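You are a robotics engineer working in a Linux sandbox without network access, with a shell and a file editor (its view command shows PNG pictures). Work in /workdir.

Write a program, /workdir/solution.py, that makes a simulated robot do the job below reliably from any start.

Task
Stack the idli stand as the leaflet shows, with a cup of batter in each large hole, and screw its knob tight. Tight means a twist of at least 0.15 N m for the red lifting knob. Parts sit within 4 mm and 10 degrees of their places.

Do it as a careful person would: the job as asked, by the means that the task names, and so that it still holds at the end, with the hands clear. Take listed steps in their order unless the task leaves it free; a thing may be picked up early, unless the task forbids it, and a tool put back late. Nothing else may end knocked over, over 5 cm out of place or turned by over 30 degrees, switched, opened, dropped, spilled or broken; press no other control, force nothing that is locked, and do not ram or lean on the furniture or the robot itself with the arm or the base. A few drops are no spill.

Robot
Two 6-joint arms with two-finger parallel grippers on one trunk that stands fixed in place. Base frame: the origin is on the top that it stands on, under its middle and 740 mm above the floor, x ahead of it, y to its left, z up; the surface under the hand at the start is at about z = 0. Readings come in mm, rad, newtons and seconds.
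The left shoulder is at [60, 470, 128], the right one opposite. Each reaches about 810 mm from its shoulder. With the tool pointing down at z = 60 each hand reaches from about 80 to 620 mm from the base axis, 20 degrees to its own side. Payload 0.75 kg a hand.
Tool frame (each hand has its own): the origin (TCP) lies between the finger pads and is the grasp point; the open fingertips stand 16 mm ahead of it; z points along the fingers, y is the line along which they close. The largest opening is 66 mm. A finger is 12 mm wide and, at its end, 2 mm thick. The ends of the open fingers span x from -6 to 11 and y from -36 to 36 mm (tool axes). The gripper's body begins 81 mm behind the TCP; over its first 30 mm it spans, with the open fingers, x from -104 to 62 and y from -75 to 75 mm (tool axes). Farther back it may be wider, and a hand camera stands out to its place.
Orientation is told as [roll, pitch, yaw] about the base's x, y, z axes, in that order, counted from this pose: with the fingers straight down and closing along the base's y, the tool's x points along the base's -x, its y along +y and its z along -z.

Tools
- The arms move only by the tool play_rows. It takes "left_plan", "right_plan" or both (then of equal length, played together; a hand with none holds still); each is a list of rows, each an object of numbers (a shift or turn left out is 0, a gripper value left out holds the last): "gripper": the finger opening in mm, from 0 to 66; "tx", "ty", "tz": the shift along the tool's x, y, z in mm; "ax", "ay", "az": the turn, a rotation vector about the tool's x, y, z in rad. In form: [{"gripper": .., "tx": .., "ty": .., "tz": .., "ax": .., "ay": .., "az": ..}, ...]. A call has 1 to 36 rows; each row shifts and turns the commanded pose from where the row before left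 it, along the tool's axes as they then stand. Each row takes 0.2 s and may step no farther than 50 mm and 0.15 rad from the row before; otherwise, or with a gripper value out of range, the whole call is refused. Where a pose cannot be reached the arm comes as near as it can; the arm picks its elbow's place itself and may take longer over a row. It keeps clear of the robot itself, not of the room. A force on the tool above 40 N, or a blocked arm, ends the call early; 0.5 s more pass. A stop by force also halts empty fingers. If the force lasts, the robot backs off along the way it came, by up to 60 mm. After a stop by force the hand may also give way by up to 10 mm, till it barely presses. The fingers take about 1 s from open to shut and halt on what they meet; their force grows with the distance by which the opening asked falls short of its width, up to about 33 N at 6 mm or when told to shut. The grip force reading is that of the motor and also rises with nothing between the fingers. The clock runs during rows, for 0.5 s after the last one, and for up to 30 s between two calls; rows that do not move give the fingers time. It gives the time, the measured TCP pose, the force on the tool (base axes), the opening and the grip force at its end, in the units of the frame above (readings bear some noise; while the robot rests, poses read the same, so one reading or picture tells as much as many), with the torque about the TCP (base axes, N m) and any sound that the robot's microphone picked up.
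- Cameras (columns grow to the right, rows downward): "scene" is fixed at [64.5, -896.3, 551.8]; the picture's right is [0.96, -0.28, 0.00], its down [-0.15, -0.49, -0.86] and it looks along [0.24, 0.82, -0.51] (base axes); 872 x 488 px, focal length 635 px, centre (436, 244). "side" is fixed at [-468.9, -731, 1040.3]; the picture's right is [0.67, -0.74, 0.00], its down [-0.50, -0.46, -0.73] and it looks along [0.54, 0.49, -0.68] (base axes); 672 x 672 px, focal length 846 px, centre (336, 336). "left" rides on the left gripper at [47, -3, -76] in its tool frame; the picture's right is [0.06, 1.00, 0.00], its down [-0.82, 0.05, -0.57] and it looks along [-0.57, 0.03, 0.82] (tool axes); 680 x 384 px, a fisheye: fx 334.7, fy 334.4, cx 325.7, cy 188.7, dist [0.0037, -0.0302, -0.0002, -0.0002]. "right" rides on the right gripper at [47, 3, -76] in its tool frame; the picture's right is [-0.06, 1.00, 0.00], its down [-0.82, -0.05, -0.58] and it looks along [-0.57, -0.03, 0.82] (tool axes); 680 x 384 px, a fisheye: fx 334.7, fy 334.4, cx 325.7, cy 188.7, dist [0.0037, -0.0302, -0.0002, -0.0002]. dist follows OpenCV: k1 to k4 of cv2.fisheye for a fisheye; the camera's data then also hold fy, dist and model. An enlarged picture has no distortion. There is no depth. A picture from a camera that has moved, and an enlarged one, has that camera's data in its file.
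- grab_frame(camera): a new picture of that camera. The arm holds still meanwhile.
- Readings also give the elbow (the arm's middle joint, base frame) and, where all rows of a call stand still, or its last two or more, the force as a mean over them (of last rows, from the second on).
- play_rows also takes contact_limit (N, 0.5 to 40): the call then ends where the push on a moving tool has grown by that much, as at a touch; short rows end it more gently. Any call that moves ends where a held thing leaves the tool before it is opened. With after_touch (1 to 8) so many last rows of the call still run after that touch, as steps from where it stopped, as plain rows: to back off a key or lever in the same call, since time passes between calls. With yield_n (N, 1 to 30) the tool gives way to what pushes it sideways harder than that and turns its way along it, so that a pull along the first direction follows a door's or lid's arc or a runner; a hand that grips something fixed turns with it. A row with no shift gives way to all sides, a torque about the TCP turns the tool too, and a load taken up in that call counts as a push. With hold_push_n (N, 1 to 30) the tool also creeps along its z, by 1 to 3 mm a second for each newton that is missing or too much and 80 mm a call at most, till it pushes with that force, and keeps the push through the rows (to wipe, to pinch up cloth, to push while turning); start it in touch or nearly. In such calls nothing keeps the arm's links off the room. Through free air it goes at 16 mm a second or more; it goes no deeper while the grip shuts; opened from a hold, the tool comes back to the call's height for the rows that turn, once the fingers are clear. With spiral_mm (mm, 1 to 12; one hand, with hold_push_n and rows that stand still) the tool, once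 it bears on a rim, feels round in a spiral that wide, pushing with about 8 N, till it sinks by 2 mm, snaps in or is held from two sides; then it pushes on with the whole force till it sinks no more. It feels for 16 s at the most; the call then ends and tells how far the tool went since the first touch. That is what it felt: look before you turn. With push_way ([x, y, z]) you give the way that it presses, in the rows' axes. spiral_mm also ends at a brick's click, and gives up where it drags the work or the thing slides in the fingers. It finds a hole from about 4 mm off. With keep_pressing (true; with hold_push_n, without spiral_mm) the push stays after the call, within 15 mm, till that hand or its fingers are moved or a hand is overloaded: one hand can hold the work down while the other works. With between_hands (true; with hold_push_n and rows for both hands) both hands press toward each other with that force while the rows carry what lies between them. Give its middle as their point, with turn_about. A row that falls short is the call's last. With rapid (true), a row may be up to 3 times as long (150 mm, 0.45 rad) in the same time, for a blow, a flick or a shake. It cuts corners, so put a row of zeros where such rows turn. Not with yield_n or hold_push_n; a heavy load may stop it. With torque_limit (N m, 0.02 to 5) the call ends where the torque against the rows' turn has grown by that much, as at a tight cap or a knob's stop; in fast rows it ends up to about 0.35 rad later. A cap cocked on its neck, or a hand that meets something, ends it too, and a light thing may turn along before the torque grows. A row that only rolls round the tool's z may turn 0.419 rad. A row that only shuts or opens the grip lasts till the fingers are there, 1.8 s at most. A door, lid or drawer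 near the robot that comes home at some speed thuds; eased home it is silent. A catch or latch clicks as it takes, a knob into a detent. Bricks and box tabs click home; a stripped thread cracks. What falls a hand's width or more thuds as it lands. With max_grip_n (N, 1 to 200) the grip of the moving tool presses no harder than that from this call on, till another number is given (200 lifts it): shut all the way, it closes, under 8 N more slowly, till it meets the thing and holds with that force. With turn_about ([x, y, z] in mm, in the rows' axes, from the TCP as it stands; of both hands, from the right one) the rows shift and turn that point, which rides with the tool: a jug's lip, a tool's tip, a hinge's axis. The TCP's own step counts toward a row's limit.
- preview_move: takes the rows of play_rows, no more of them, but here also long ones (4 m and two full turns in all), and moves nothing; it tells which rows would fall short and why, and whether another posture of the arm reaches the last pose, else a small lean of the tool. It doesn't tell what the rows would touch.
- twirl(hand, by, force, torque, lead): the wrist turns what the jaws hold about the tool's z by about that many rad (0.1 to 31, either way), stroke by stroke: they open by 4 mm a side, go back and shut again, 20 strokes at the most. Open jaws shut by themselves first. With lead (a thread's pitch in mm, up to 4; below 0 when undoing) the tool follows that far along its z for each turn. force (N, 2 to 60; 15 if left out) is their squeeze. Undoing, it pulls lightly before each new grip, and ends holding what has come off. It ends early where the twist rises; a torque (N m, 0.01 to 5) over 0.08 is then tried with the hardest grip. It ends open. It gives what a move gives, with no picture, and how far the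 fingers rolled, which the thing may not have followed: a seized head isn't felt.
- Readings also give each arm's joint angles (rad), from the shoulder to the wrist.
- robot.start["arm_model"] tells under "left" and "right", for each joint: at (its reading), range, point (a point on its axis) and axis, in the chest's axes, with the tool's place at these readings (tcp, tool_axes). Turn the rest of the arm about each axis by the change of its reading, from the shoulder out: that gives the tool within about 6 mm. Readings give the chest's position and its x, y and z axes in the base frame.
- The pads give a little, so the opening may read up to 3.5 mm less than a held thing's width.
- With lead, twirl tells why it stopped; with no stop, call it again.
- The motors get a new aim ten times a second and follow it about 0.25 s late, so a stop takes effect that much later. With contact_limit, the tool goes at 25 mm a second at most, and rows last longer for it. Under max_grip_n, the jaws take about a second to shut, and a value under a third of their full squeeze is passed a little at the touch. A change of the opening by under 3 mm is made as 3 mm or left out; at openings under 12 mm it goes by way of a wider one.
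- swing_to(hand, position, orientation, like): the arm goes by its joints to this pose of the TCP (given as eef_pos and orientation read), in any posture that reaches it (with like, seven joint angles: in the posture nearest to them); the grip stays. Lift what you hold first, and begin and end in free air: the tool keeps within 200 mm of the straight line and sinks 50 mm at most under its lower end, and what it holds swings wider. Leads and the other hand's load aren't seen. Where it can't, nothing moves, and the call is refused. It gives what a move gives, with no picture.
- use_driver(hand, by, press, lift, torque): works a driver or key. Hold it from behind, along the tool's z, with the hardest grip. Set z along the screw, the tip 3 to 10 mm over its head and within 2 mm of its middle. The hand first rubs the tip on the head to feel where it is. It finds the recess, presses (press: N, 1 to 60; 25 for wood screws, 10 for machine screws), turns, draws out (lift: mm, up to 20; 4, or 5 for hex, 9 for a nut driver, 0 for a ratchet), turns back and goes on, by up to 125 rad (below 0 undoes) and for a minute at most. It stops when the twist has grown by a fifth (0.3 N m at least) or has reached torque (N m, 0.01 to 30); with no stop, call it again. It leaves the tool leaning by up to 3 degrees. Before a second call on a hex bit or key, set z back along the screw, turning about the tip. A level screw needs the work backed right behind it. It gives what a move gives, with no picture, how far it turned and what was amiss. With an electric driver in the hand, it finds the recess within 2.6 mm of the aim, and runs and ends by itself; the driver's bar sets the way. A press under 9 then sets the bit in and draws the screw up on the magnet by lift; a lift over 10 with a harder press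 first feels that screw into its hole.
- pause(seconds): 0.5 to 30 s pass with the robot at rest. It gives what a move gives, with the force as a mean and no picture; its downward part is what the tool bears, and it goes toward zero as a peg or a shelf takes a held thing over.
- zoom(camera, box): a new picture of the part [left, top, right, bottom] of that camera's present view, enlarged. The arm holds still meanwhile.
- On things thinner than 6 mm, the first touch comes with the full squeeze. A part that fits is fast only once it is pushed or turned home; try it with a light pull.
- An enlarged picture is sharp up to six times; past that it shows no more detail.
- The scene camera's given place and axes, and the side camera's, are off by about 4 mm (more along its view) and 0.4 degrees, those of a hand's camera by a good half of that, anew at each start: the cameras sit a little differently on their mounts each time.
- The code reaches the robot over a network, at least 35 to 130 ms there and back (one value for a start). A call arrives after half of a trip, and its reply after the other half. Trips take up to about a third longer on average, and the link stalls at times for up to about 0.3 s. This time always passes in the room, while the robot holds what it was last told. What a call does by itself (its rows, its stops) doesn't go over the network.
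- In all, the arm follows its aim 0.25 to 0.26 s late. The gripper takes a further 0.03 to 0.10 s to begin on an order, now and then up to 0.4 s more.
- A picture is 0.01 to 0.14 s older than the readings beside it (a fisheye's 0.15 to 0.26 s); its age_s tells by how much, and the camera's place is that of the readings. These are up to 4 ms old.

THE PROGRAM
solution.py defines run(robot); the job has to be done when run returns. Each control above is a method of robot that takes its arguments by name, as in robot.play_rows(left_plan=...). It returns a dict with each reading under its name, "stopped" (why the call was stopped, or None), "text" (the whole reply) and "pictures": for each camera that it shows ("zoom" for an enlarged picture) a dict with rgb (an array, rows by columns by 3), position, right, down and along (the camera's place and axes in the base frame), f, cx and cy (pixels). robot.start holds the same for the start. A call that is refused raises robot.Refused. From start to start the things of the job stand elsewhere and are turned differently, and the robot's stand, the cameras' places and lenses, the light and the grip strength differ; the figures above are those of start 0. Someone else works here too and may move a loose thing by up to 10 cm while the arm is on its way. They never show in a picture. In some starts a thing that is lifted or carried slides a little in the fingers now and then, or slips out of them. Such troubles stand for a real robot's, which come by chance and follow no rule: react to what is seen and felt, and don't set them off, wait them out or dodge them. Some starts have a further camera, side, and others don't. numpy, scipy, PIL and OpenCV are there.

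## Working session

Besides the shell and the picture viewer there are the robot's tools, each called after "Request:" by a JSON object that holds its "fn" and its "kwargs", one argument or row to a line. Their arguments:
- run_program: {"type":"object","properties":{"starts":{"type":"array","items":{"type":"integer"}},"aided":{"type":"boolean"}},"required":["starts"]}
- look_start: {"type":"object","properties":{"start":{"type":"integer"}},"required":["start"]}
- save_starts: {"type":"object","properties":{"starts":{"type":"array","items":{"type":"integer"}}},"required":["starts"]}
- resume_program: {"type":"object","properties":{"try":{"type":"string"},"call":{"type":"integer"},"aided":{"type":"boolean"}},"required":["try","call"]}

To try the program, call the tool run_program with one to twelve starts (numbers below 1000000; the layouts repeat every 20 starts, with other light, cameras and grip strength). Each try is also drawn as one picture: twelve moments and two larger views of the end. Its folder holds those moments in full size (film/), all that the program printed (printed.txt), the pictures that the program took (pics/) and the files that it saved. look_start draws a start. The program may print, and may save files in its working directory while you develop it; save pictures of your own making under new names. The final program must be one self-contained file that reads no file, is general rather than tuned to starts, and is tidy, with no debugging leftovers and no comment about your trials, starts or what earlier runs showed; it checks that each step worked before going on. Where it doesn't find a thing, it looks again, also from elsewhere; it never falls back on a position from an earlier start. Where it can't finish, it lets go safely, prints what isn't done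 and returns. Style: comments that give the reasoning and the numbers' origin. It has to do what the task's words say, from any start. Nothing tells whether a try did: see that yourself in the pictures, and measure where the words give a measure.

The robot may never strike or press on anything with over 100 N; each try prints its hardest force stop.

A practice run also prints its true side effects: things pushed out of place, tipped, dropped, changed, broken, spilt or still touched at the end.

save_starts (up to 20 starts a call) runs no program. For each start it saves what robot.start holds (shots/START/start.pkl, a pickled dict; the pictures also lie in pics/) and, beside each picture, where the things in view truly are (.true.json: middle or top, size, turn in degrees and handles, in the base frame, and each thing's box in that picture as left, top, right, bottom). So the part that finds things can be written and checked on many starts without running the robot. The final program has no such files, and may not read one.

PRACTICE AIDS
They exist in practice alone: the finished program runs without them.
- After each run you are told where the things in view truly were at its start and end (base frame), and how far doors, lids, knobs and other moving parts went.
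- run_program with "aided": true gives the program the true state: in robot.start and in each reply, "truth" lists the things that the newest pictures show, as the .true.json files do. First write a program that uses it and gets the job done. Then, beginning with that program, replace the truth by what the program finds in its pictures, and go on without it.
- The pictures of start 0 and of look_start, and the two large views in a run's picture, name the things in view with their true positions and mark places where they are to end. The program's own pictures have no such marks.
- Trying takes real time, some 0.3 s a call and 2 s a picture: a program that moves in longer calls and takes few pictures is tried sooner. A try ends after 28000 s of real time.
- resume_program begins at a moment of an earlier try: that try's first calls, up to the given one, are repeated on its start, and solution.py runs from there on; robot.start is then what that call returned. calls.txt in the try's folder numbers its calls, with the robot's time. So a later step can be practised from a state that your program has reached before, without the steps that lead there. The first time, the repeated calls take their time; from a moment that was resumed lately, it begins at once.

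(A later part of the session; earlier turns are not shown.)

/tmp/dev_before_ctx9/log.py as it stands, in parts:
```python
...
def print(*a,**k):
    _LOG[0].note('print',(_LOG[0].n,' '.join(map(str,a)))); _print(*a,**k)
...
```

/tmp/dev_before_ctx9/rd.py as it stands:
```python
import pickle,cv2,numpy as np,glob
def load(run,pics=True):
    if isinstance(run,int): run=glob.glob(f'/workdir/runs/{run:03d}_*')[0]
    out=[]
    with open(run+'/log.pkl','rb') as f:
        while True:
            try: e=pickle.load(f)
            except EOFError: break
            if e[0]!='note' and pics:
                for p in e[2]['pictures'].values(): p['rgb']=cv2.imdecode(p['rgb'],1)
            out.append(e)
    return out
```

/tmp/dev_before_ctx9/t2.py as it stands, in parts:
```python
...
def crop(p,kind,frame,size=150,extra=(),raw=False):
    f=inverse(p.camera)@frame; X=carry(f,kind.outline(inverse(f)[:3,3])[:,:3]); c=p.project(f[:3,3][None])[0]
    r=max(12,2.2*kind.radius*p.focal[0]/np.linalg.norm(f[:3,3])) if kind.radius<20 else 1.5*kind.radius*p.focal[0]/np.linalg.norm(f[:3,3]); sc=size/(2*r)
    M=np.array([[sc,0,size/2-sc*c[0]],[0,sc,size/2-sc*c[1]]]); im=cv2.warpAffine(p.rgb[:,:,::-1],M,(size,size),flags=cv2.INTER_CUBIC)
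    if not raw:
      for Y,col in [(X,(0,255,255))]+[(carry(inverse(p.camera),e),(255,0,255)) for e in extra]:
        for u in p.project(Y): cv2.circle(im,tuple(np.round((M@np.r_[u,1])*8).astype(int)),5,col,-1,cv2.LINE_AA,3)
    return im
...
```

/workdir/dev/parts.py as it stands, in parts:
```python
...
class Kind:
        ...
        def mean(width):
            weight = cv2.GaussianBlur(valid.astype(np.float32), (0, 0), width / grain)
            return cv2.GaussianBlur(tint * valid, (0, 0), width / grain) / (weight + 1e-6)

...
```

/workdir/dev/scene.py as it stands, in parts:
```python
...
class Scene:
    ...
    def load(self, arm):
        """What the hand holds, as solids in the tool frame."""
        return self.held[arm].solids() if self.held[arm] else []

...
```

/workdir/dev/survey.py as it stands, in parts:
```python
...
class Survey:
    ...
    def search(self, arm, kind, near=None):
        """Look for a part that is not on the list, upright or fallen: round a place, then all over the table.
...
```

Request:
{"fn": "run_program", "kwargs": {
  "starts": [97,98,99,100,101,102,103,104]
}}

```text
start 97: the program ran to its end; ended at 1466 s after 656 calls; force stops 0; side effects: none; picture: runs/033_start97/film.png
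truly, at the start (base frame, mm): idli stand base middle [375.0, -2.0, 82.0], turned -90.0 degrees; idli cup middle [251.0, 457.0, 19.0], turned -88.0 degrees; idli cup middle [254.0, 365.0, 19.0], turned -88.0 degrees; idli cup middle [256.0, 273.0, 19.0], turned -88.0 degrees; idli cup middle [259.0, 181.0, 19.0], turned -88.0 degrees; black spacer middle [256.0, -170.0, 18.0], turned -90.0 degrees; holed idli plate middle [429.0, -230.0, 13.0], turned -90.0 degrees; idli cup middle [356.0, 460.0, 19.0], turned -88.0 degrees; idli cup middle [359.0, 368.0, 19.0], turned -88.0 degrees; idli cup middle [361.0, 276.0, 19.0], turned -88.0 degrees; idli cup middle [364.0, 184.0, 19.0], turned -88.0 degrees; black spacer middle [256.0, -225.0, 18.0], turned -90.0 degrees; holed idli plate middle [293.0, -417.0, 13.0], turned -90.0 degrees; idli cup middle [461.0, 463.0, 19.0], turned -88.0 degrees; idli cup middle [464.0, 371.0, 19.0], turned -88.0 degrees; idli cup middle [466.0, 279.0, 19.0], turned -88.0 degrees
truly, at the end (base frame, mm): idli stand base middle [211.0, 2.0, 82.0], turned -68.0 degrees; idli cup middle [258.0, -19.0, 109.0], turned 27.0 degrees; idli cup middle [258.0, -17.0, 65.0], turned 79.0 degrees; idli cup middle [164.0, 22.0, 22.0], turned 35.0 degrees; idli cup middle [191.0, -44.0, 22.0], turned -176.0 degrees; black spacer middle [210.0, 2.0, 51.0], turned 41.0 degrees; holed idli plate middle [211.0, 2.0, 73.0], turned -66.0 degrees; idli cup middle [164.0, 22.0, 109.0], turned -16.0 degrees; idli cup middle [229.0, 49.0, 65.0], turned -146.0 degrees; idli cup middle [231.0, 49.0, 22.0], turned -140.0 degrees; idli cup middle [257.0, -18.0, 22.0], turned 95.0 degrees; black spacer middle [211.0, 1.0, 95.0], turned 36.0 degrees; holed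 idli plate middle [211.0, 2.0, 117.0], turned -159.0 degrees; idli cup middle [233.0, 48.0, 109.0], turned -165.0 degrees; idli cup middle [190.0, -45.0, 109.0], turned -33.0 degrees; idli cup middle [163.0, 20.0, 65.0], turned 4.0 degrees
Setback at cup 3 of tier 3: the cup was no longer where it had been seen
Done: the stand is stacked, and its knob is tightened to about 0.26 N m.

start 98: the program ran to its end; ended at 1382 s after 601 calls; force stops 0; side effects: none; picture: runs/033_start98/film.png
truly, at the start (base frame, mm): idli stand base middle [404.0, -8.0, 82.0], turned -81.0 degrees; idli cup middle [250.0, 444.0, 19.0], turned -89.0 degrees; idli cup middle [251.0, 352.0, 19.0], turned -89.0 degrees; idli cup middle [253.0, 260.0, 19.0], turned -89.0 degrees; idli cup middle [254.0, 168.0, 19.0], turned -89.0 degrees; black spacer middle [233.0, -183.0, 18.0], turned -86.0 degrees; holed idli plate middle [410.0, -230.0, 13.0], turned -86.0 degrees; idli cup middle [355.0, 445.0, 19.0], turned -89.0 degrees; idli cup middle [356.0, 353.0, 19.0], turned -89.0 degrees; idli cup middle [358.0, 261.0, 19.0], turned -89.0 degrees; idli cup middle [359.0, 169.0, 19.0], turned -89.0 degrees; black spacer middle [237.0, -238.0, 18.0], turned -86.0 degrees; holed idli plate middle [288.0, -427.0, 13.0], turned -86.0 degrees; idli cup middle [460.0, 447.0, 19.0], turned -89.0 degrees; idli cup middle [461.0, 355.0, 19.0], turned -89.0 degrees; idli cup middle [463.0, 263.0, 19.0], turned -89.0 degrees
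truly, at the end (base frame, mm): idli stand base middle [213.0, 1.0, 82.0], turned -66.0 degrees; idli cup middle [194.0, -47.0, 109.0], turned -91.0 degrees; idli cup middle [260.0, -17.0, 65.0], turned 83.0 degrees; idli cup middle [165.0, 18.0, 22.0], turned 47.0 degrees; idli cup middle [195.0, -46.0, 22.0], turned -174.0 degrees; black spacer middle [213.0, 0.0, 51.0], turned 39.0 degrees; holed idli plate middle [213.0, 1.0, 73.0], turned -66.0 degrees; idli cup middle [231.0, 48.0, 109.0], turned -67.0 degrees; idli cup middle [231.0, 48.0, 65.0], turned -151.0 degrees; idli cup middle [230.0, 48.0, 22.0], turned 155.0 degrees; idli cup middle [260.0, -17.0, 22.0], turned 96.0 degrees; black spacer middle [213.0, 0.0, 95.0], turned 43.0 degrees; holed idli plate middle [212.0, 1.0, 117.0], turned 23.0 degrees; idli cup middle [165.0, 20.0, 109.0], turned -7.0 degrees; idli cup middle [260.0, -18.0, 109.0], turned 66.0 degrees; idli cup middle [165.0, 19.0, 65.0], turned -2.0 degrees
Done: the stand is stacked, and its knob is tightened to about 0.32 N m.

start 99: the program ran to its end; ended at 1452 s after 619 calls; force stops 0; side effects: none; picture: runs/033_start99/film.png
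truly, at the start (base frame, mm): idli stand base middle [382.0, 50.0, 82.0], turned -90.0 degrees; idli cup middle [236.0, 490.0, 19.0], turned -89.0 degrees; idli cup middle [238.0, 398.0, 19.0], turned -89.0 degrees; idli cup middle [240.0, 306.0, 19.0], turned -89.0 degrees; idli cup middle [242.0, 214.0, 19.0], turned -89.0 degrees; black spacer middle [233.0, -131.0, 18.0], turned -85.0 degrees; holed idli plate middle [411.0, -175.0, 13.0], turned -85.0 degrees; idli cup middle [341.0, 493.0, 19.0], turned -89.0 degrees; idli cup middle [343.0, 401.0, 19.0], turned -89.0 degrees; idli cup middle [345.0, 309.0, 19.0], turned -89.0 degrees; idli cup middle [347.0, 217.0, 19.0], turned -89.0 degrees; black spacer middle [238.0, -186.0, 18.0], turned -85.0 degrees; holed idli plate middle [292.0, -374.0, 13.0], turned -85.0 degrees; idli cup middle [446.0, 495.0, 19.0], turned -89.0 degrees; idli cup middle [448.0, 403.0, 19.0], turned -89.0 degrees; idli cup middle [450.0, 311.0, 19.0], turned -89.0 degrees
truly, at the end (base frame, mm): idli stand base middle [222.0, 2.0, 82.0], turned -70.0 degrees; idli cup middle [267.0, -20.0, 109.0], turned 25.0 degrees; idli cup middle [176.0, 24.0, 65.0], turned 31.0 degrees; idli cup middle [176.0, 23.0, 22.0], turned 33.0 degrees; idli cup middle [200.0, -44.0, 22.0], turned -177.0 degrees; black spacer middle [221.0, 2.0, 51.0], turned -95.0 degrees; holed idli plate middle [222.0, 2.0, 73.0], turned -161.0 degrees; idli cup middle [177.0, 24.0, 109.0], turned -108.0 degrees; idli cup middle [243.0, 48.0, 65.0], turned -81.0 degrees; idli cup middle [200.0, -44.0, 65.0], turned 114.0 degrees; idli cup middle [267.0, -19.0, 22.0], turned 93.0 degrees; black spacer middle [222.0, 1.0, 95.0], turned 36.0 degrees; holed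 idli plate middle [222.0, 2.0, 117.0], turned -71.0 degrees; idli cup middle [244.0, 47.0, 109.0], turned -159.0 degrees; idli cup middle [199.0, -43.0, 109.0], turned -33.0 degrees; idli cup middle [268.0, -20.0, 65.0], turned 98.0 degrees
Setback at cup 4 of tier 2: the cup was no longer where it had been seen
Done: the stand is stacked, and its knob is tightened to about 0.34 N m.

start 100: the program ran to its end; ended at 264 s after 144 calls; force stops 0; side effects: none; picture: runs/033_start100/film.png
truly, at the start (base frame, mm): idli stand base middle [398.0, 4.0, 82.0], turned -93.0 degrees; idli cup middle [244.0, 471.0, 19.0], turned -91.0 degrees; idli cup middle [243.0, 379.0, 19.0], turned -91.0 degrees; idli cup middle [241.0, 287.0, 19.0], turned -91.0 degrees; idli cup middle [240.0, 195.0, 19.0], turned -91.0 degrees; black spacer middle [248.0, -154.0, 18.0], turned -89.0 degrees; holed idli plate middle [422.0, -210.0, 13.0], turned -89.0 degrees; idli cup middle [349.0, 469.0, 19.0], turned -91.0 degrees; idli cup middle [348.0, 378.0, 19.0], turned -91.0 degrees; idli cup middle [346.0, 286.0, 19.0], turned -91.0 degrees; idli cup middle [345.0, 194.0, 19.0], turned -91.0 degrees; black spacer middle [249.0, -209.0, 18.0], turned -89.0 degrees; holed idli plate middle [290.0, -400.0, 13.0], turned -89.0 degrees; idli cup middle [454.0, 468.0, 19.0], turned -91.0 degrees; idli cup middle [453.0, 376.0, 19.0], turned -91.0 degrees; idli cup middle [451.0, 284.0, 19.0], turned -91.0 degrees
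truly, at the end (base frame, mm): idli stand base middle [398.0, 4.0, 82.0], turned -93.0 degrees; idli cup middle [244.0, 471.0, 19.0], turned -91.0 degrees; idli cup middle [243.0, 379.0, 19.0], turned -91.0 degrees; idli cup middle [241.0, 287.0, 19.0], turned -91.0 degrees; idli cup middle [240.0, 195.0, 19.0], turned -91.0 degrees; black spacer middle [248.0, -154.0, 18.0], turned -89.0 degrees; holed idli plate middle [422.0, -210.0, 13.0], turned -89.0 degrees; idli cup middle [349.0, 469.0, 19.0], turned -91.0 degrees; idli cup middle [348.0, 378.0, 19.0], turned -91.0 degrees; idli cup middle [346.0, 286.0, 19.0], turned -91.0 degrees; idli cup middle [345.0, 194.0, 19.0], turned -91.0 degrees; black spacer middle [249.0, -209.0, 18.0], turned -89.0 degrees; holed idli plate middle [290.0, -400.0, 13.0], turned -89.0 degrees; idli cup middle [454.0, 468.0, 19.0], turned -91.0 degrees; idli cup middle [453.0, 376.0, 19.0], turned -91.0 degrees; idli cup middle [451.0, 284.0, 19.0], turned -91.0 degrees
Not done: finding the parts and all that follows, as the base and its two plates were not all found.

start 101: the program ran to its end; ended at 1537 s after 678 calls; force stops 0; side effects: none; picture: runs/033_start101/film.png
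truly, at the start (base frame, mm): idli stand base middle [384.0, 9.0, 82.0], turned -92.0 degrees; idli cup middle [249.0, 474.0, 19.0], turned -93.0 degrees; idli cup middle [244.0, 382.0, 19.0], turned -93.0 degrees; idli cup middle [240.0, 290.0, 19.0], turned -93.0 degrees; idli cup middle [236.0, 198.0, 19.0], turned -93.0 degrees; black spacer middle [242.0, -149.0, 18.0], turned -89.0 degrees; holed idli plate middle [415.0, -207.0, 13.0], turned -89.0 degrees; idli cup middle [353.0, 469.0, 19.0], turned -93.0 degrees; idli cup middle [349.0, 378.0, 19.0], turned -93.0 degrees; idli cup middle [345.0, 286.0, 19.0], turned -93.0 degrees; idli cup middle [341.0, 194.0, 19.0], turned -93.0 degrees; black spacer middle [242.0, -204.0, 18.0], turned -89.0 degrees; holed idli plate middle [282.0, -396.0, 13.0], turned -89.0 degrees; idli cup middle [458.0, 465.0, 19.0], turned -93.0 degrees; idli cup middle [454.0, 373.0, 19.0], turned -93.0 degrees; idli cup middle [450.0, 281.0, 19.0], turned -93.0 degrees
truly, at the end (base frame, mm): idli stand base middle [220.0, 0.0, 82.0], turned -71.0 degrees; idli cup middle [241.0, 47.0, 109.0], turned 2.0 degrees; idli cup middle [242.0, 48.0, 65.0], turned 88.0 degrees; idli cup middle [242.0, 46.0, 22.0], turned 142.0 degrees; idli cup middle [265.0, -22.0, 22.0], turned 3.0 degrees; black spacer middle [221.0, 0.0, 51.0], turned 41.0 degrees; holed idli plate middle [220.0, 1.0, 73.0], turned -70.0 degrees; idli cup middle [267.0, -20.0, 109.0], turned 23.0 degrees; idli cup middle [174.0, 23.0, 65.0], turned -9.0 degrees; idli cup middle [266.0, -20.0, 65.0], turned -102.0 degrees; idli cup middle [198.0, -45.0, 22.0], turned 95.0 degrees; black spacer middle [221.0, 1.0, 95.0], turned -95.0 degrees; holed idli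 plate middle [220.0, 0.0, 117.0], turned 21.0 degrees; idli cup middle [174.0, 21.0, 109.0], turned -93.0 degrees; idli cup middle [200.0, -46.0, 109.0], turned -42.0 degrees; idli cup middle [199.0, -45.0, 65.0], turned 71.0 degrees
Setback at cup 1 of tier 2: stopped in row 7 (left hand): the held thing left the tool; the commanded pose is now the measured one
Setback at cup 1 of tier 2: the cup is not in its place
Setback at spacer 2: the spacer was no longer where it had been seen
Setback at cup 1 of tier 3: stopped in row 13 (left hand): the held thing left the tool; the commanded pose is now the measured one
Setback at cup 1 of tier 3: the cup is not in its place
Done: the stand is stacked, and its knob is tightened to about 0.34 N m.

start 102: the program ran to its end; ended at 1501 s after 657 calls; force stops 0; side effects: none; picture: runs/033_start102/film.png
truly, at the start (base frame, mm): idli stand base middle [407.0, 6.0, 82.0], turned -96.0 degrees; idli cup middle [250.0, 470.0, 19.0], turned -93.0 degrees; idli cup middle [245.0, 378.0, 19.0], turned -93.0 degrees; idli cup middle [240.0, 286.0, 19.0], turned -93.0 degrees; idli cup middle [235.0, 194.0, 19.0], turned -93.0 degrees; black spacer middle [239.0, -167.0, 18.0], turned -88.0 degrees; holed idli plate middle [414.0, -221.0, 13.0], turned -88.0 degrees; idli cup middle [355.0, 464.0, 19.0], turned -93.0 degrees; idli cup middle [350.0, 373.0, 19.0], turned -93.0 degrees; idli cup middle [345.0, 281.0, 19.0], turned -93.0 degrees; idli cup middle [340.0, 189.0, 19.0], turned -93.0 degrees; black spacer middle [241.0, -222.0, 18.0], turned -88.0 degrees; holed idli plate middle [284.0, -412.0, 13.0], turned -88.0 degrees; idli cup middle [460.0, 459.0, 19.0], turned -93.0 degrees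; idli cup middle [455.0, 367.0, 19.0], turned -93.0 degrees; idli cup middle [450.0, 275.0, 19.0], turned -93.0 degrees
truly, at the end (base frame, mm): idli stand base middle [205.0, -1.0, 82.0], turned -68.0 degrees; idli cup middle [184.0, -47.0, 109.0], turned -114.0 degrees; idli cup middle [226.0, 46.0, 65.0], turned 106.0 degrees; idli cup middle [224.0, 46.0, 22.0], turned 143.0 degrees; idli cup middle [251.0, -21.0, 22.0], turned -1.0 degrees; black spacer middle [205.0, -1.0, 51.0], turned 55.0 degrees; holed idli plate middle [205.0, -1.0, 73.0], turned -69.0 degrees; idli cup middle [225.0, 45.0, 109.0], turned -62.0 degrees; idli cup middle [158.0, 20.0, 65.0], turned -3.0 degrees; idli cup middle [252.0, -21.0, 65.0], turned -75.0 degrees; idli cup middle [185.0, -47.0, 22.0], turned 100.0 degrees; black spacer middle [205.0, -1.0, 95.0], turned 49.0 degrees; holed idli plate middle [205.0, -1.0, 117.0], turned -159.0 degrees; idli cup middle [158.0, 20.0, 109.0], turned -10.0 degrees; idli cup middle [252.0, -22.0, 109.0], turned 59.0 degrees; idli cup middle [184.0, -47.0, 65.0], turned 63.0 degrees
Setback at setting the knob on: the knob does not go onto the stud
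Done: the stand is stacked, and its knob is tightened to about 0.32 N m.

start 103: the program ran to its end; ended at 1386 s after 612 calls; force stops 0; side effects: none; picture: runs/033_start103/film.png
truly, at the start (base frame, mm): idli stand base middle [396.0, 3.0, 82.0], turned -95.0 degrees; idli cup middle [236.0, 461.0, 19.0], turned -87.0 degrees; idli cup middle [242.0, 369.0, 19.0], turned -87.0 degrees; idli cup middle [247.0, 278.0, 19.0], turned -87.0 degrees; idli cup middle [253.0, 186.0, 19.0], turned -87.0 degrees; black spacer middle [257.0, -157.0, 18.0], turned -93.0 degrees; holed idli plate middle [427.0, -225.0, 13.0], turned -93.0 degrees; idli cup middle [341.0, 467.0, 19.0], turned -87.0 degrees; idli cup middle [347.0, 376.0, 19.0], turned -87.0 degrees; idli cup middle [352.0, 284.0, 19.0], turned -87.0 degrees; idli cup middle [357.0, 192.0, 19.0], turned -87.0 degrees; black spacer middle [254.0, -212.0, 18.0], turned -93.0 degrees; holed idli plate middle [282.0, -405.0, 13.0], turned -93.0 degrees; idli cup middle [446.0, 474.0, 19.0], turned -87.0 degrees; idli cup middle [451.0, 382.0, 19.0], turned -87.0 degrees; idli cup middle [457.0, 290.0, 19.0], turned -87.0 degrees
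truly, at the end (base frame, mm): idli stand base middle [217.0, 0.0, 82.0], turned -78.0 degrees; idli cup middle [190.0, -43.0, 109.0], turned -86.0 degrees; idli cup middle [191.0, -44.0, 65.0], turned 92.0 degrees; idli cup middle [244.0, 42.0, 22.0], turned 139.0 degrees; idli cup middle [259.0, -28.0, 22.0], turned -5.0 degrees; black spacer middle [217.0, 0.0, 51.0], turned 31.0 degrees; holed idli plate middle [217.0, 0.0, 73.0], turned -76.0 degrees; idli cup middle [243.0, 43.0, 109.0], turned -82.0 degrees; idli cup middle [173.0, 26.0, 65.0], turned -7.0 degrees; idli cup middle [174.0, 29.0, 22.0], turned -6.0 degrees; idli cup middle [189.0, -42.0, 22.0], turned 95.0 degrees; black spacer middle [217.0, -1.0, 95.0], turned 34.0 degrees; holed idli plate middle [217.0, 0.0, 117.0], turned 13.0 degrees; idli cup middle [173.0, 27.0, 109.0], turned -1.0 degrees; idli cup middle [260.0, -27.0, 109.0], turned 59.0 degrees; idli cup middle [242.0, 43.0, 65.0], turned 140.0 degrees
Setback at spacer 3: the spacer was no longer where it had been seen
Done: the stand is stacked, and its knob is tightened to about 0.33 N m.

start 104: the program ran to its end; ended at 1401 s after 602 calls; force stops 0; side effects: none; picture: runs/033_start104/film.png
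truly, at the start (base frame, mm): idli stand base middle [372.0, 42.0, 82.0], turned -91.0 degrees; idli cup middle [242.0, 501.0, 19.0], turned -90.0 degrees; idli cup middle [242.0, 409.0, 19.0], turned -90.0 degrees; idli cup middle [243.0, 317.0, 19.0], turned -90.0 degrees; idli cup middle [244.0, 225.0, 19.0], turned -90.0 degrees; black spacer middle [253.0, -124.0, 18.0], turned -93.0 degrees; holed idli plate middle [423.0, -192.0, 13.0], turned -93.0 degrees; idli cup middle [347.0, 502.0, 19.0], turned -90.0 degrees; idli cup middle [347.0, 410.0, 19.0], turned -90.0 degrees; idli cup middle [348.0, 318.0, 19.0], turned -90.0 degrees; idli cup middle [349.0, 226.0, 19.0], turned -90.0 degrees; black spacer middle [251.0, -179.0, 18.0], turned -93.0 degrees; holed idli plate middle [279.0, -372.0, 13.0], turned -93.0 degrees; idli cup middle [452.0, 503.0, 19.0], turned -90.0 degrees; idli cup middle [452.0, 411.0, 19.0], turned -90.0 degrees; idli cup middle [453.0, 319.0, 19.0], turned -90.0 degrees
truly, at the end (base frame, mm): idli stand base middle [217.0, 8.0, 82.0], turned -70.0 degrees; idli cup middle [264.0, -11.0, 109.0], turned 19.0 degrees; idli cup middle [171.0, 30.0, 65.0], turned 31.0 degrees; idli cup middle [171.0, 30.0, 22.0], turned 33.0 degrees; idli cup middle [196.0, -38.0, 22.0], turned -172.0 degrees; black spacer middle [217.0, 8.0, 51.0], turned 33.0 degrees; holed idli plate middle [217.0, 8.0, 73.0], turned -70.0 degrees; idli cup middle [171.0, 27.0, 109.0], turned -107.0 degrees; idli cup middle [239.0, 54.0, 65.0], turned -161.0 degrees; idli cup middle [196.0, -37.0, 65.0], turned 109.0 degrees; idli cup middle [263.0, -13.0, 22.0], turned 86.0 degrees; black spacer middle [218.0, 8.0, 95.0], turned 37.0 degrees; holed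 idli plate middle [217.0, 8.0, 117.0], turned -67.0 degrees; idli cup middle [237.0, 55.0, 109.0], turned -161.0 degrees; idli cup middle [198.0, -39.0, 109.0], turned -30.0 degrees; idli cup middle [263.0, -14.0, 65.0], turned 92.0 degrees
Done: the stand is stacked, and its knob is tightened to about 0.32 N m.
```

```bash
cd /workdir; ls runs/033_start100/pics | grep -c png; ls runs/033_start100/pics | grep png | head -50 | tr '\n' ' '; cat runs/033_start100/pics/$(ls runs/033_start100/pics | grep json | tail -1) | cut -c1-600; cat dev/off.py | head -40; python3 - <<'EOF'
import glob
from PIL import Image,ImageDraw
fs=sorted(glob.glob('/workdir/runs/033_start100/pics/*_right.png'))[:13]+sorted(glob.glob('/workdir/runs/033_start100/pics/*_left.png'))[9:12]
W=Image.new('RGB',(1600,904))
for i,f in enumerate(fs):
    t=Image.open(f).convert('RGB').resize((400,226),Image.LANCZOS); ImageDraw.Draw(t).text((3,3),f.split('/')[-1],fill='yellow'); W.paste(t,(i%4*400,i//4*226))
W.save('/workdir/pics/m.png')
EOF
```

```text
70
000_left.png 000_right.png 000_scene.png 000_side.png 008_left.png 010_left.png 013_left.png 015_left.png 018_left.png 020_left.png 023_left.png 025_left.png 028_left.png 030_left.png 033_left.png 037_right.png 040_right.png 042_right.png 045_right.png 047_right.png 050_right.png 052_right.png 055_right.png 057_right.png 060_right.png 062_right.png 066_left.png 069_left.png 071_left.png 074_left.png 076_left.png 079_left.png 081_left.png 084_left.png 086_left.png 089_left.png 091_left.png 095_right.png 098_right.png 100_right.png 102_right.png 106_right.png 108_right.png 111_right.png 113_right.png 115_right.png 118_right.png 120_right.png 124_left.png 126_left.png {"position": [269.2, -56.2, 294.7], "right": [-0.0114, 0.9999, -0.0019], "down": [0.8205, 0.0104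, 0.5716], "along": [0.5716, 0.0051, -0.8205], "f": 334.7, "cx": 325.7, "cy": 188.7, "fy": 334.4, "dist": [0.0037, -0.0302, -0.0002, -0.0002], "model": "fisheye", "age_s": 0.213}
# dev only: rebuild Pictures (with the calibration of the moment) from a logged run
import sys,time,pickle,copy; sys.path.insert(0,'/workdir/dev')
for _p in ('core','parts','scene'): exec(open(f'/workdir/dev/{_p}.py').read())
import rd
np.set_printoptions(suppress=True,linewidth=200,precision=2)
class _R: pass
def looks(run,lo=0,hi=1e9,final=False):
    L=rd.load('/workdir/runs/'+run,False); NF={}
    for m,u,f in L:
        if m=='note' and u=='fit': NF.setdefault(f['n'],[]).append(f)
    r=_R(); r.start=L[0][2]
    dec=lambda p:{**p,'rgb':cv2.imdecode(p['rgb'],1)}
    r.start={**r.start,'pictures':{c:dec(p) for c,p in r.start['pictures'].items()}}
    arms={n:Arm(r,n) for n in ('left','right')}; last=None
    fin={o['arm']:o['errors'] for n,t,o in L if n=='note' and t=='look'}
    for n,t,o in L:
        if n!='note':
            if 'left_eef_pos' in o:
                for a in arms.values(): a.reply_=o
            last=o
        elif t=='look' and lo<=o['n']<=hi:
            a=copy.copy(arms[o['arm']]); a.read(a.reply_); a.errors=fin[o['arm']] if final else o['errors']
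            d=dec(list(last['pictures'].values())[0])
            if int(run[:3])<=16: a.angles=a.angles_for(camera_pose(d)@inverse(a.mount),a.angles)
            p=Picture(d,a,o.get('scale',1)); p.data=d; p.n=o['n']; p.who=o['who']; p.fits=NF.get(p.n,[])
            if p.fisheye is None and p.fits and 'scale' not in o:
                q=Picture(d,a,6*np.linalg.norm(carry(inverse(p.camera),p.fits[0]['guess'][:3,3]))/d['f']); q.n,q.who,q.fits,q.data=p.n,p.who,p.fits,d; p=q
            yield p
def draw(p,pts,col=(0,255,255),im=None,s=1):
    im=cv2.resize(p.rgb[:,:,::-1].clip(0,255).astype(np.uint8),None,fx=s,fy=s,interpolation=cv2.INTER_CUBIC) if im is None else im
    for u in pts: cv2.circle(im,tuple(np.round(((u+.5)*s-.5)*8).astype(int)),6,col,-1,cv2.LINE_AA,3)
    return im
def sheet(ims,cols,name='/workdir/pics/m.png'):
    ims=ims+[ims[0]*0]*(-len(ims)%cols); cv2.imwrite(name,np.vstack([np.hstack(ims[i:i+cols]) for i in range(0,len(ims),cols)]))
```

View /workdir/pics/m.png

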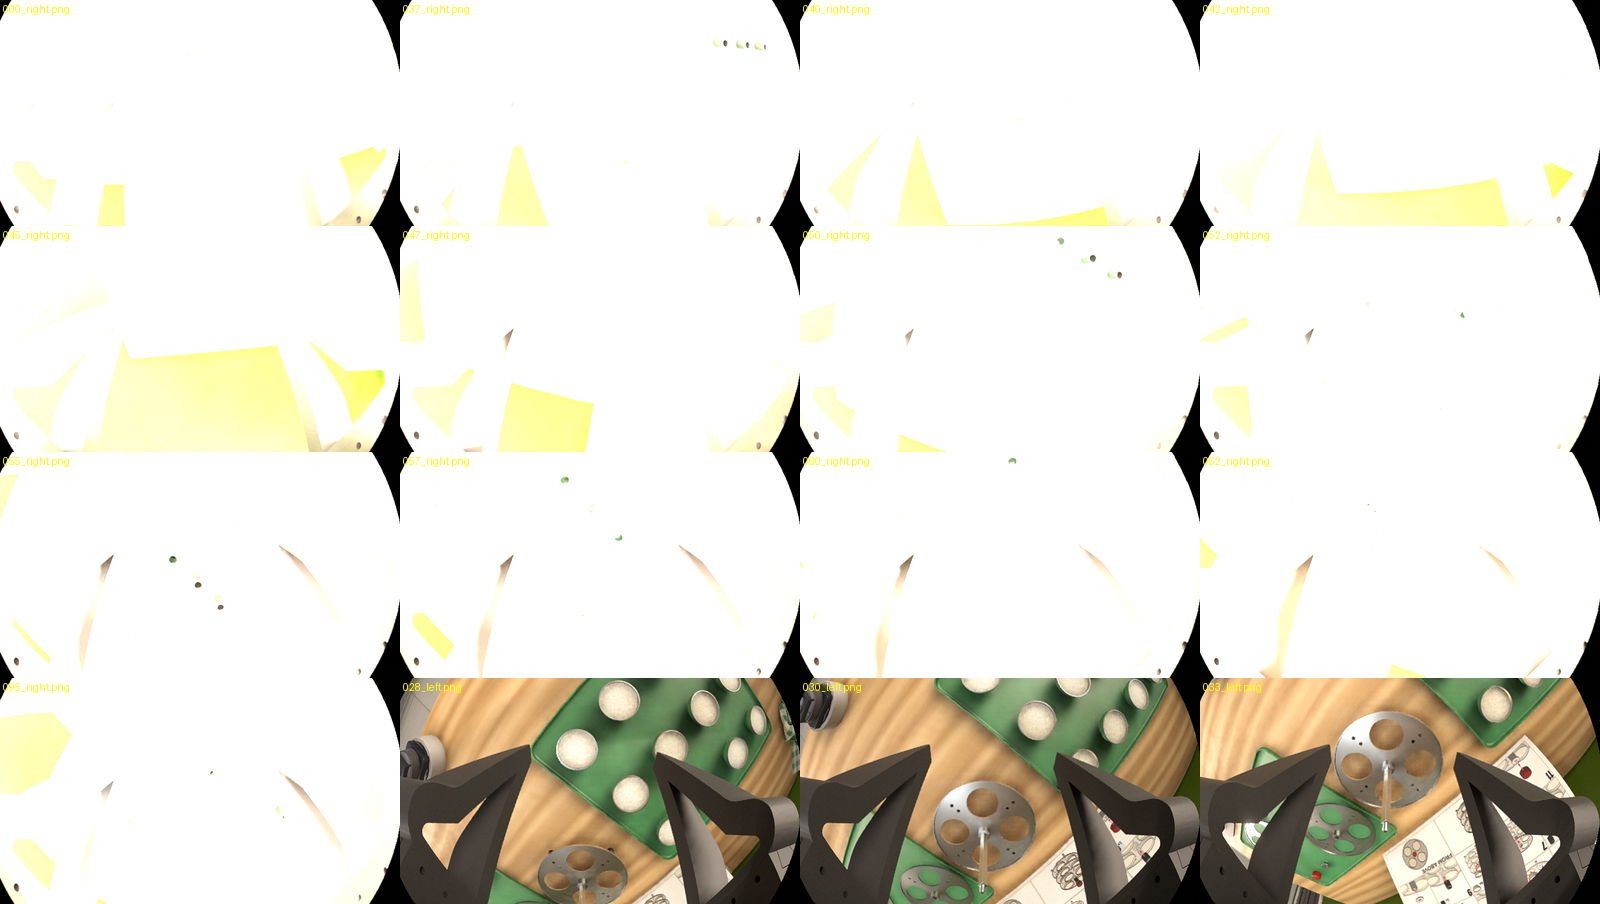

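Request:
{"fn": "save_starts", "kwargs": {
  "starts": [100]
}}

```text
shots/100: start.pkl, pics/000_scene.true.json, pics/000_right.true.json, pics/000_left.true.json, pics/000_side.true.json
```

```bash
cd /workdir && python3 - <<'EOF'
import glob,numpy as np
from PIL import Image
rows=[]
for f in glob.glob('shots/*/pics/000_*.png')+glob.glob('runs/0[123]*/pics/000_*.png'):
    a=np.array(Image.open(f).convert('RGB')); h,w=a.shape[:2]; a=a[:,w//8:-w//8]
    rows.append((round(float((a.min(2)>250).mean()),3),int(np.median(a)),f))
rows.sort(reverse=True); print(len(rows)); print(*rows[:7],sep='\n')
rows.sort(key=lambda r:r[1]); print(*rows[:4],sep='\n')
for f in sorted(glob.glob('runs/033_start100/pics/*_right.png'))[::4]:
    a=np.array(Image.open(f).convert('RGB'))[:,85:-85]; print(f[-14:],round(float((a.min(2)>250).mean()),2),end='; ')
EOF
python3 -c "
import pickle; s=pickle.load(open('/workdir/shots/100/start.pkl','rb')); print(); print(s['text'][:900]); print([k for k in s])"
```

```text
692
(0.963, 255, 'shots/100/pics/000_right.png')
(0.963, 255, 'runs/033_start100/pics/000_right.png')
(0.154, 130, 'runs/032_start88/pics/000_right.png')
(0.136, 128, 'shots/1029/pics/000_right.png')
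(0.131, 116, 'shots/2/pics/000_right.png')
(0.131, 116, 'runs/015_start2/pics/000_right.png')
(0.121, 118, 'runs/019_start31/pics/000_left.png')
(0.0, 56, 'runs/024_start57/pics/000_left.png')
(0.0, 56, 'runs/020_start57/pics/000_left.png')
(0.0, 61, 'shots/1000/pics/000_left.png')
(0.0, 62, 'shots/1057/pics/000_left.png')
/000_right.png 0.96; /045_right.png 0.65; /055_right.png 0.97; /095_right.png 0.96; /106_right.png 0.88; /115_right.png 0.96; /154_right.png 0.9; /163_right.png 0.96; /172_right.png 0.99; 
clock: 0.0
left_eef_pos: [411.4, 308.1, 234.8]
left_orientation: [0.011, 0.019, 0.0]
left_contact_force: [0.3, 0.9, -0.6]
left_moment: [0.02, 0.0, -0.01]
left_finger_gap: 66.0
left_grasp_force: 0.1
left_joint angles: [0.433, 0.11, 0.0, 1.414, 0.0, 1.641, 0.431]
left_elbow: [143.1, 432.1, 420.0]
right_eef_pos: [345.4, -65.5, 232.7]
right_orientation: [-0.019, 0.014, 0.01]
right_contact_force: [0.3, -1.2, -0.7]
right_moment: [0.0, 0.0, -0.03]
right_finger_gap: 66.0
right_grasp_force: 0.1
right_joint angles: [0.956, 0.569, 0.0, 0.721, 0.002, 1.876, 0.946]
right_elbow: [182.1, -296.9, 349.2]
chest position: [0.0, 0.1, 128.2]
chest axes: [[1.0, 0.0004, 0.0], [-0.0004, 1.0, 0.0], [0.0, 0.0, 1.0]]
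['stopped', 'text', 'clock', 'left_eef_pos', 'left_orientation', 'left_contact_force', 'left_moment', 'left_finger_gap', 'left_grasp_force', 'left_joint angles', 'left_elbow', 'right_eef_pos', 'right_orientation', 'right_contact_force', 'right_moment', 'right_finger_gap', 'right_grasp_force', 'right_joint angles', 'right_elbow', 'chest position', 'chest axes', 'pictures', 'arm_model']
```

Request:
{"fn": "save_starts", "kwargs": {
  "starts": [2000,2001,2002,2003,2004,2005,2006,2007,2008,2009,2010,2011,2012,2013,2014,2015,2016,2017,2018,2019]
}}

```text
shots/2000: start.pkl, pics/000_scene.true.json, pics/000_right.true.json, pics/000_left.true.json, pics/000_side.true.json
shots/2001: start.pkl, pics/000_scene.true.json, pics/000_right.true.json, pics/000_left.true.json, pics/000_side.true.json
shots/2002: start.pkl, pics/000_scene.true.json, pics/000_right.true.json, pics/000_left.true.json, pics/000_side.true.json
shots/2003: start.pkl, pics/000_scene.true.json, pics/000_right.true.json, pics/000_left.true.json, pics/000_side.true.json
shots/2004: start.pkl, pics/000_scene.true.json, pics/000_right.true.json, pics/000_left.true.json, pics/000_side.true.json
shots/2005: start.pkl, pics/000_scene.true.json, pics/000_right.true.json, pics/000_left.true.json, pics/000_side.true.json
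shots/2006: start.pkl, pics/000_scene.true.json, pics/000_right.true.json, pics/000_left.true.json, pics/000_side.true.json
shots/2007: start.pkl, pics/000_scene.true.json, pics/000_right.true.json, pics/000_left.true.json, pics/000_side.true.json
shots/2008: start.pkl, pics/000_scene.true.json, pics/000_right.true.json, pics/000_left.true.json, pics/000_side.true.json
shots/2009: start.pkl, pics/000_scene.true.json, pics/000_right.true.json, pics/000_left.true.json, pics/000_side.true.json
shots/2010: start.pkl, pics/000_scene.true.json, pics/000_right.true.json, pics/000_left.true.json, pics/000_side.true.json
shots/2011: start.pkl, pics/000_scene.true.json, pics/000_right.true.json, pics/000_left.true.json, pics/000_side.true.json
shots/2012: start.pkl, pics/000_scene.true.json, pics/000_right.true.json, pics/000_left.true.json, pics/000_side.true.json
shots/2013: start.pkl, pics/000_scene.true.json, pics/000_right.true.json, pics/000_left.true.json, pics/000_side.true.json
shots/2014: start.pkl, pics/000_scene.true.json, pics/000_right.true.json, pics/000_left.true.json, pics/000_side.true.json
shots/2015: start.pkl, pics/000_scene.true.json, pics/000_right.true.json, pics/000_left.true.json, pics/000_side.true.json
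shots/2016: start.pkl, pics/000_scene.true.json, pics/000_right.true.json, pics/000_left.true.json, pics/000_side.true.json
shots/2017: start.pkl, pics/000_scene.true.json, pics/000_right.true.json, pics/000_left.true.json, pics/000_side.true.json
shots/2018: start.pkl, pics/000_scene.true.json, pics/000_right.true.json, pics/000_left.true.json, pics/000_side.true.json
shots/2019: start.pkl, pics/000_scene.true.json, pics/000_right.true.json, pics/000_left.true.json, pics/000_side.true.json
```

Request:
{"fn": "save_starts", "kwargs": {
  "starts": [2020,2021,2022,2023,2024,2025,2026,2027,2028,2029,2030,2031,2032,2033,2034,2035,2036,2037,2038,2039]
}}

```text
shots/2020: start.pkl, pics/000_scene.true.json, pics/000_right.true.json, pics/000_left.true.json, pics/000_side.true.json
shots/2021: start.pkl, pics/000_scene.true.json, pics/000_right.true.json, pics/000_left.true.json, pics/000_side.true.json
shots/2022: start.pkl, pics/000_scene.true.json, pics/000_right.true.json, pics/000_left.true.json, pics/000_side.true.json
shots/2023: start.pkl, pics/000_scene.true.json, pics/000_right.true.json, pics/000_left.true.json, pics/000_side.true.json
shots/2024: start.pkl, pics/000_scene.true.json, pics/000_right.true.json, pics/000_left.true.json, pics/000_side.true.json
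shots/2025: start.pkl, pics/000_scene.true.json, pics/000_right.true.json, pics/000_left.true.json, pics/000_side.true.json
shots/2026: start.pkl, pics/000_scene.true.json, pics/000_right.true.json, pics/000_left.true.json, pics/000_side.true.json
shots/2027: start.pkl, pics/000_scene.true.json, pics/000_right.true.json, pics/000_left.true.json, pics/000_side.true.json
shots/2028: start.pkl, pics/000_scene.true.json, pics/000_right.true.json, pics/000_left.true.json, pics/000_side.true.json
shots/2029: start.pkl, pics/000_scene.true.json, pics/000_right.true.json, pics/000_left.true.json, pics/000_side.true.json
shots/2030: start.pkl, pics/000_scene.true.json, pics/000_right.true.json, pics/000_left.true.json, pics/000_side.true.json
shots/2031: start.pkl, pics/000_scene.true.json, pics/000_right.true.json, pics/000_left.true.json, pics/000_side.true.json
shots/2032: start.pkl, pics/000_scene.true.json, pics/000_right.true.json, pics/000_left.true.json, pics/000_side.true.json
shots/2033: start.pkl, pics/000_scene.true.json, pics/000_right.true.json, pics/000_left.true.json, pics/000_side.true.json
shots/2034: start.pkl, pics/000_scene.true.json, pics/000_right.true.json, pics/000_left.true.json, pics/000_side.true.json
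shots/2035: start.pkl, pics/000_scene.true.json, pics/000_right.true.json, pics/000_left.true.json, pics/000_side.true.json
shots/2036: start.pkl, pics/000_scene.true.json, pics/000_right.true.json, pics/000_left.true.json, pics/000_side.true.json
shots/2037: start.pkl, pics/000_scene.true.json, pics/000_right.true.json, pics/000_left.true.json, pics/000_side.true.json
shots/2038: start.pkl, pics/000_scene.true.json, pics/000_right.true.json, pics/000_left.true.json, pics/000_side.true.json
shots/2039: start.pkl, pics/000_scene.true.json, pics/000_right.true.json, pics/000_left.true.json, pics/000_side.true.json
```

Request:
{"fn": "save_starts", "kwargs": {
  "starts": [2040,2041,2042,2043,2044,2045,2046,2047,2048,2049,2050,2051,2052,2053,2054,2055,2056,2057,2058,2059]
}}

```text
shots/2040: start.pkl, pics/000_scene.true.json, pics/000_right.true.json, pics/000_left.true.json, pics/000_side.true.json
shots/2041: start.pkl, pics/000_scene.true.json, pics/000_right.true.json, pics/000_left.true.json, pics/000_side.true.json
shots/2042: start.pkl, pics/000_scene.true.json, pics/000_right.true.json, pics/000_left.true.json, pics/000_side.true.json
shots/2043: start.pkl, pics/000_scene.true.json, pics/000_right.true.json, pics/000_left.true.json, pics/000_side.true.json
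shots/2044: start.pkl, pics/000_scene.true.json, pics/000_right.true.json, pics/000_left.true.json, pics/000_side.true.json
shots/2045: start.pkl, pics/000_scene.true.json, pics/000_right.true.json, pics/000_left.true.json, pics/000_side.true.json
shots/2046: start.pkl, pics/000_scene.true.json, pics/000_right.true.json, pics/000_left.true.json, pics/000_side.true.json
shots/2047: start.pkl, pics/000_scene.true.json, pics/000_right.true.json, pics/000_left.true.json, pics/000_side.true.json
shots/2048: start.pkl, pics/000_scene.true.json, pics/000_right.true.json, pics/000_left.true.json, pics/000_side.true.json
shots/2049: start.pkl, pics/000_scene.true.json, pics/000_right.true.json, pics/000_left.true.json, pics/000_side.true.json
shots/2050: start.pkl, pics/000_scene.true.json, pics/000_right.true.json, pics/000_left.true.json, pics/000_side.true.json
shots/2051: start.pkl, pics/000_scene.true.json, pics/000_right.true.json, pics/000_left.true.json, pics/000_side.true.json
shots/2052: start.pkl, pics/000_scene.true.json, pics/000_right.true.json, pics/000_left.true.json, pics/000_side.true.json
shots/2053: start.pkl, pics/000_scene.true.json, pics/000_right.true.json, pics/000_left.true.json, pics/000_side.true.json
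shots/2054: start.pkl, pics/000_scene.true.json, pics/000_right.true.json, pics/000_left.true.json, pics/000_side.true.json
shots/2055: start.pkl, pics/000_scene.true.json, pics/000_right.true.json, pics/000_left.true.json, pics/000_side.true.json
shots/2056: start.pkl, pics/000_scene.true.json, pics/000_right.true.json, pics/000_left.true.json, pics/000_side.true.json
shots/2057: start.pkl, pics/000_scene.true.json, pics/000_right.true.json, pics/000_left.true.json, pics/000_side.true.json
shots/2058: start.pkl, pics/000_scene.true.json, pics/000_right.true.json, pics/000_left.true.json, pics/000_side.true.json
shots/2059: start.pkl, pics/000_scene.true.json, pics/000_right.true.json, pics/000_left.true.json, pics/000_side.true.json
```

Request:
{"fn": "save_starts", "kwargs": {
  "starts": [2060,2061,2062,2063,2064,2065,2066,2067,2068,2069,2070,2071,2072,2073,2074,2075,2076,2077,2078,2079]
}}

```text
shots/2060: start.pkl, pics/000_scene.true.json, pics/000_right.true.json, pics/000_left.true.json, pics/000_side.true.json
shots/2061: start.pkl, pics/000_scene.true.json, pics/000_right.true.json, pics/000_left.true.json, pics/000_side.true.json
shots/2062: start.pkl, pics/000_scene.true.json, pics/000_right.true.json, pics/000_left.true.json, pics/000_side.true.json
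shots/2063: start.pkl, pics/000_scene.true.json, pics/000_right.true.json, pics/000_left.true.json, pics/000_side.true.json
shots/2064: start.pkl, pics/000_scene.true.json, pics/000_right.true.json, pics/000_left.true.json, pics/000_side.true.json
shots/2065: start.pkl, pics/000_scene.true.json, pics/000_right.true.json, pics/000_left.true.json, pics/000_side.true.json
shots/2066: start.pkl, pics/000_scene.true.json, pics/000_right.true.json, pics/000_left.true.json, pics/000_side.true.json
shots/2067: start.pkl, pics/000_scene.true.json, pics/000_right.true.json, pics/000_left.true.json, pics/000_side.true.json
shots/2068: start.pkl, pics/000_scene.true.json, pics/000_right.true.json, pics/000_left.true.json, pics/000_side.true.json
shots/2069: start.pkl, pics/000_scene.true.json, pics/000_right.true.json, pics/000_left.true.json, pics/000_side.true.json
shots/2070: start.pkl, pics/000_scene.true.json, pics/000_right.true.json, pics/000_left.true.json, pics/000_side.true.json
shots/2071: start.pkl, pics/000_scene.true.json, pics/000_right.true.json, pics/000_left.true.json, pics/000_side.true.json
shots/2072: start.pkl, pics/000_scene.true.json, pics/000_right.true.json, pics/000_left.true.json, pics/000_side.true.json
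shots/2073: start.pkl, pics/000_scene.true.json, pics/000_right.true.json, pics/000_left.true.json, pics/000_side.true.json
shots/2074: start.pkl, pics/000_scene.true.json, pics/000_right.true.json, pics/000_left.true.json, pics/000_side.true.json
shots/2075: start.pkl, pics/000_scene.true.json, pics/000_right.true.json, pics/000_left.true.json, pics/000_side.true.json
shots/2076: start.pkl, pics/000_scene.true.json, pics/000_right.true.json, pics/000_left.true.json, pics/000_side.true.json
shots/2077: start.pkl, pics/000_scene.true.json, pics/000_right.true.json, pics/000_left.true.json, pics/000_side.true.json
shots/2078: start.pkl, pics/000_scene.true.json, pics/000_right.true.json, pics/000_left.true.json, pics/000_side.true.json
shots/2079: start.pkl, pics/000_scene.true.json, pics/000_right.true.json, pics/000_left.true.json, pics/000_side.true.json
```

Request:
{"fn": "save_starts", "kwargs": {
  "starts": [2080,2100,2120,2140,2160,2180,2200,2220,2240,2260,2280,2300,2320,2340,2360,2380,2400,2420,2440,2460]
}}

```text
shots/2080: start.pkl, pics/000_scene.true.json, pics/000_right.true.json, pics/000_left.true.json, pics/000_side.true.json
shots/2100: start.pkl, pics/000_scene.true.json, pics/000_right.true.json, pics/000_left.true.json, pics/000_side.true.json
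shots/2120: start.pkl, pics/000_scene.true.json, pics/000_right.true.json, pics/000_left.true.json, pics/000_side.true.json
shots/2140: start.pkl, pics/000_scene.true.json, pics/000_right.true.json, pics/000_left.true.json, pics/000_side.true.json
shots/2160: start.pkl, pics/000_scene.true.json, pics/000_right.true.json, pics/000_left.true.json, pics/000_side.true.json
shots/2180: start.pkl, pics/000_scene.true.json, pics/000_right.true.json, pics/000_left.true.json, pics/000_side.true.json
shots/2200: start.pkl, pics/000_scene.true.json, pics/000_right.true.json, pics/000_left.true.json, pics/000_side.true.json
shots/2220: start.pkl, pics/000_scene.true.json, pics/000_right.true.json, pics/000_left.true.json, pics/000_side.true.json
shots/2240: start.pkl, pics/000_scene.true.json, pics/000_right.true.json, pics/000_left.true.json, pics/000_side.true.json
shots/2260: start.pkl, pics/000_scene.true.json, pics/000_right.true.json, pics/000_left.true.json, pics/000_side.true.json
shots/2280: start.pkl, pics/000_scene.true.json, pics/000_right.true.json, pics/000_left.true.json, pics/000_side.true.json
shots/2300: start.pkl, pics/000_scene.true.json, pics/000_right.true.json, pics/000_left.true.json, pics/000_side.true.json
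shots/2320: start.pkl, pics/000_scene.true.json, pics/000_right.true.json, pics/000_left.true.json, pics/000_side.true.json
shots/2340: start.pkl, pics/000_scene.true.json, pics/000_right.true.json, pics/000_left.true.json, pics/000_side.true.json
shots/2360: start.pkl, pics/000_scene.true.json, pics/000_right.true.json, pics/000_left.true.json, pics/000_side.true.json
shots/2380: start.pkl, pics/000_scene.true.json, pics/000_right.true.json, pics/000_left.true.json, pics/000_side.true.json
shots/2400: start.pkl, pics/000_scene.true.json, pics/000_right.true.json, pics/000_left.true.json, pics/000_side.true.json
shots/2420: start.pkl, pics/000_scene.true.json, pics/000_right.true.json, pics/000_left.true.json, pics/000_side.true.json
shots/2440: start.pkl, pics/000_scene.true.json, pics/000_right.true.json, pics/000_left.true.json, pics/000_side.true.json
shots/2460: start.pkl, pics/000_scene.true.json, pics/000_right.true.json, pics/000_left.true.json, pics/000_side.true.json
```

```bash
cd /workdir && python3 - <<'EOF'
import glob,re,numpy as np
from PIL import Image
rows={}
for f in glob.glob('shots/*/pics/000_[lr]*.png')+glob.glob('runs/0*/pics/000_[lr]*.png'):
    a=np.array(Image.open(f).convert('RGB'))[:,85:-85]
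    n=int(re.search(r'(\d+)/pics',f).group(1)); rows[n,f[-9:-4]]=(round(float((a.min(2)>250).mean()),2),int(np.median(a)))
print('distinct starts',len({k[0] for k in rows}))
r=sorted(rows.items(),key=lambda kv:-kv[1][0]); print(r[:5])
r=sorted(rows.items(),key=lambda kv:-kv[1][1]); print(r[:5], r[-3:])
EOF
```

```text
distinct starts 251
[((100, 'right'), (0.96, 255)), ((88, 'right'), (0.15, 130)), ((1029, 'right'), (0.14, 128)), ((2, 'right'), (0.13, 116)), ((2020, 'right'), (0.12, 125))]
[((100, 'right'), (0.96, 255)), ((88, 'right'), (0.15, 130)), ((1039, '_left'), (0.1, 129)), ((1029, 'right'), (0.14, 128)), ((14, '_left'), (0.09, 127))] [((2160, '_left'), (0.0, 56)), ((57, '_left'), (0.0, 56)), ((2080, 'right'), (0.0, 46))]
```

```bash
cd /workdir && python3 - <<'EOF'
import glob,numpy as np,cv2
from PIL import Image,ImageDraw
runs=[r for r in sorted(glob.glob('runs/033_start*'),key=lambda r:int(r.split('start')[1])) if not r.endswith('100')]
W=Image.new('RGB',(7*220,220+124+160))
for i,r in enumerate(runs):
    im=Image.open(sorted(glob.glob(r+'/film/*'))[-1]).convert('RGB'); a=np.array(im).astype(float)
    red=(a[...,0]>2.3*a[...,1])&(a[...,0]>2.3*a[...,2])&(a[...,0]>70)
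    n,lab,st,c=cv2.connectedComponentsWithStats(red.astype(np.uint8)); box=(120,0,520,400)
    if n>1 and st[1:,4].max()>40:
        k=1+st[1:,4].argmax(); x,y=c[k]; s=max(st[k,2],10)*4.2; box=(x-s,y-.45*s,x+s,y+1.55*s)
    t=im.crop(tuple(map(int,box))).resize((220,220),Image.LANCZOS); ImageDraw.Draw(t).text((3,3),r.split('start')[1],fill='yellow'); W.paste(t,(i*220,0))
    W.paste(Image.open(sorted(glob.glob(r+'/pics/*_right.png'))[-1]).convert('RGB').resize((220,124),Image.LANCZOS),(i*220,220))
    W.paste(Image.open(sorted(glob.glob(r+'/pics/*zoom*.png'))[-1]).convert('RGB').resize((160,160),Image.LANCZOS),(i*220+30,344))
W.save('pics/m.png')
EOF
```

```text
(no output)
```

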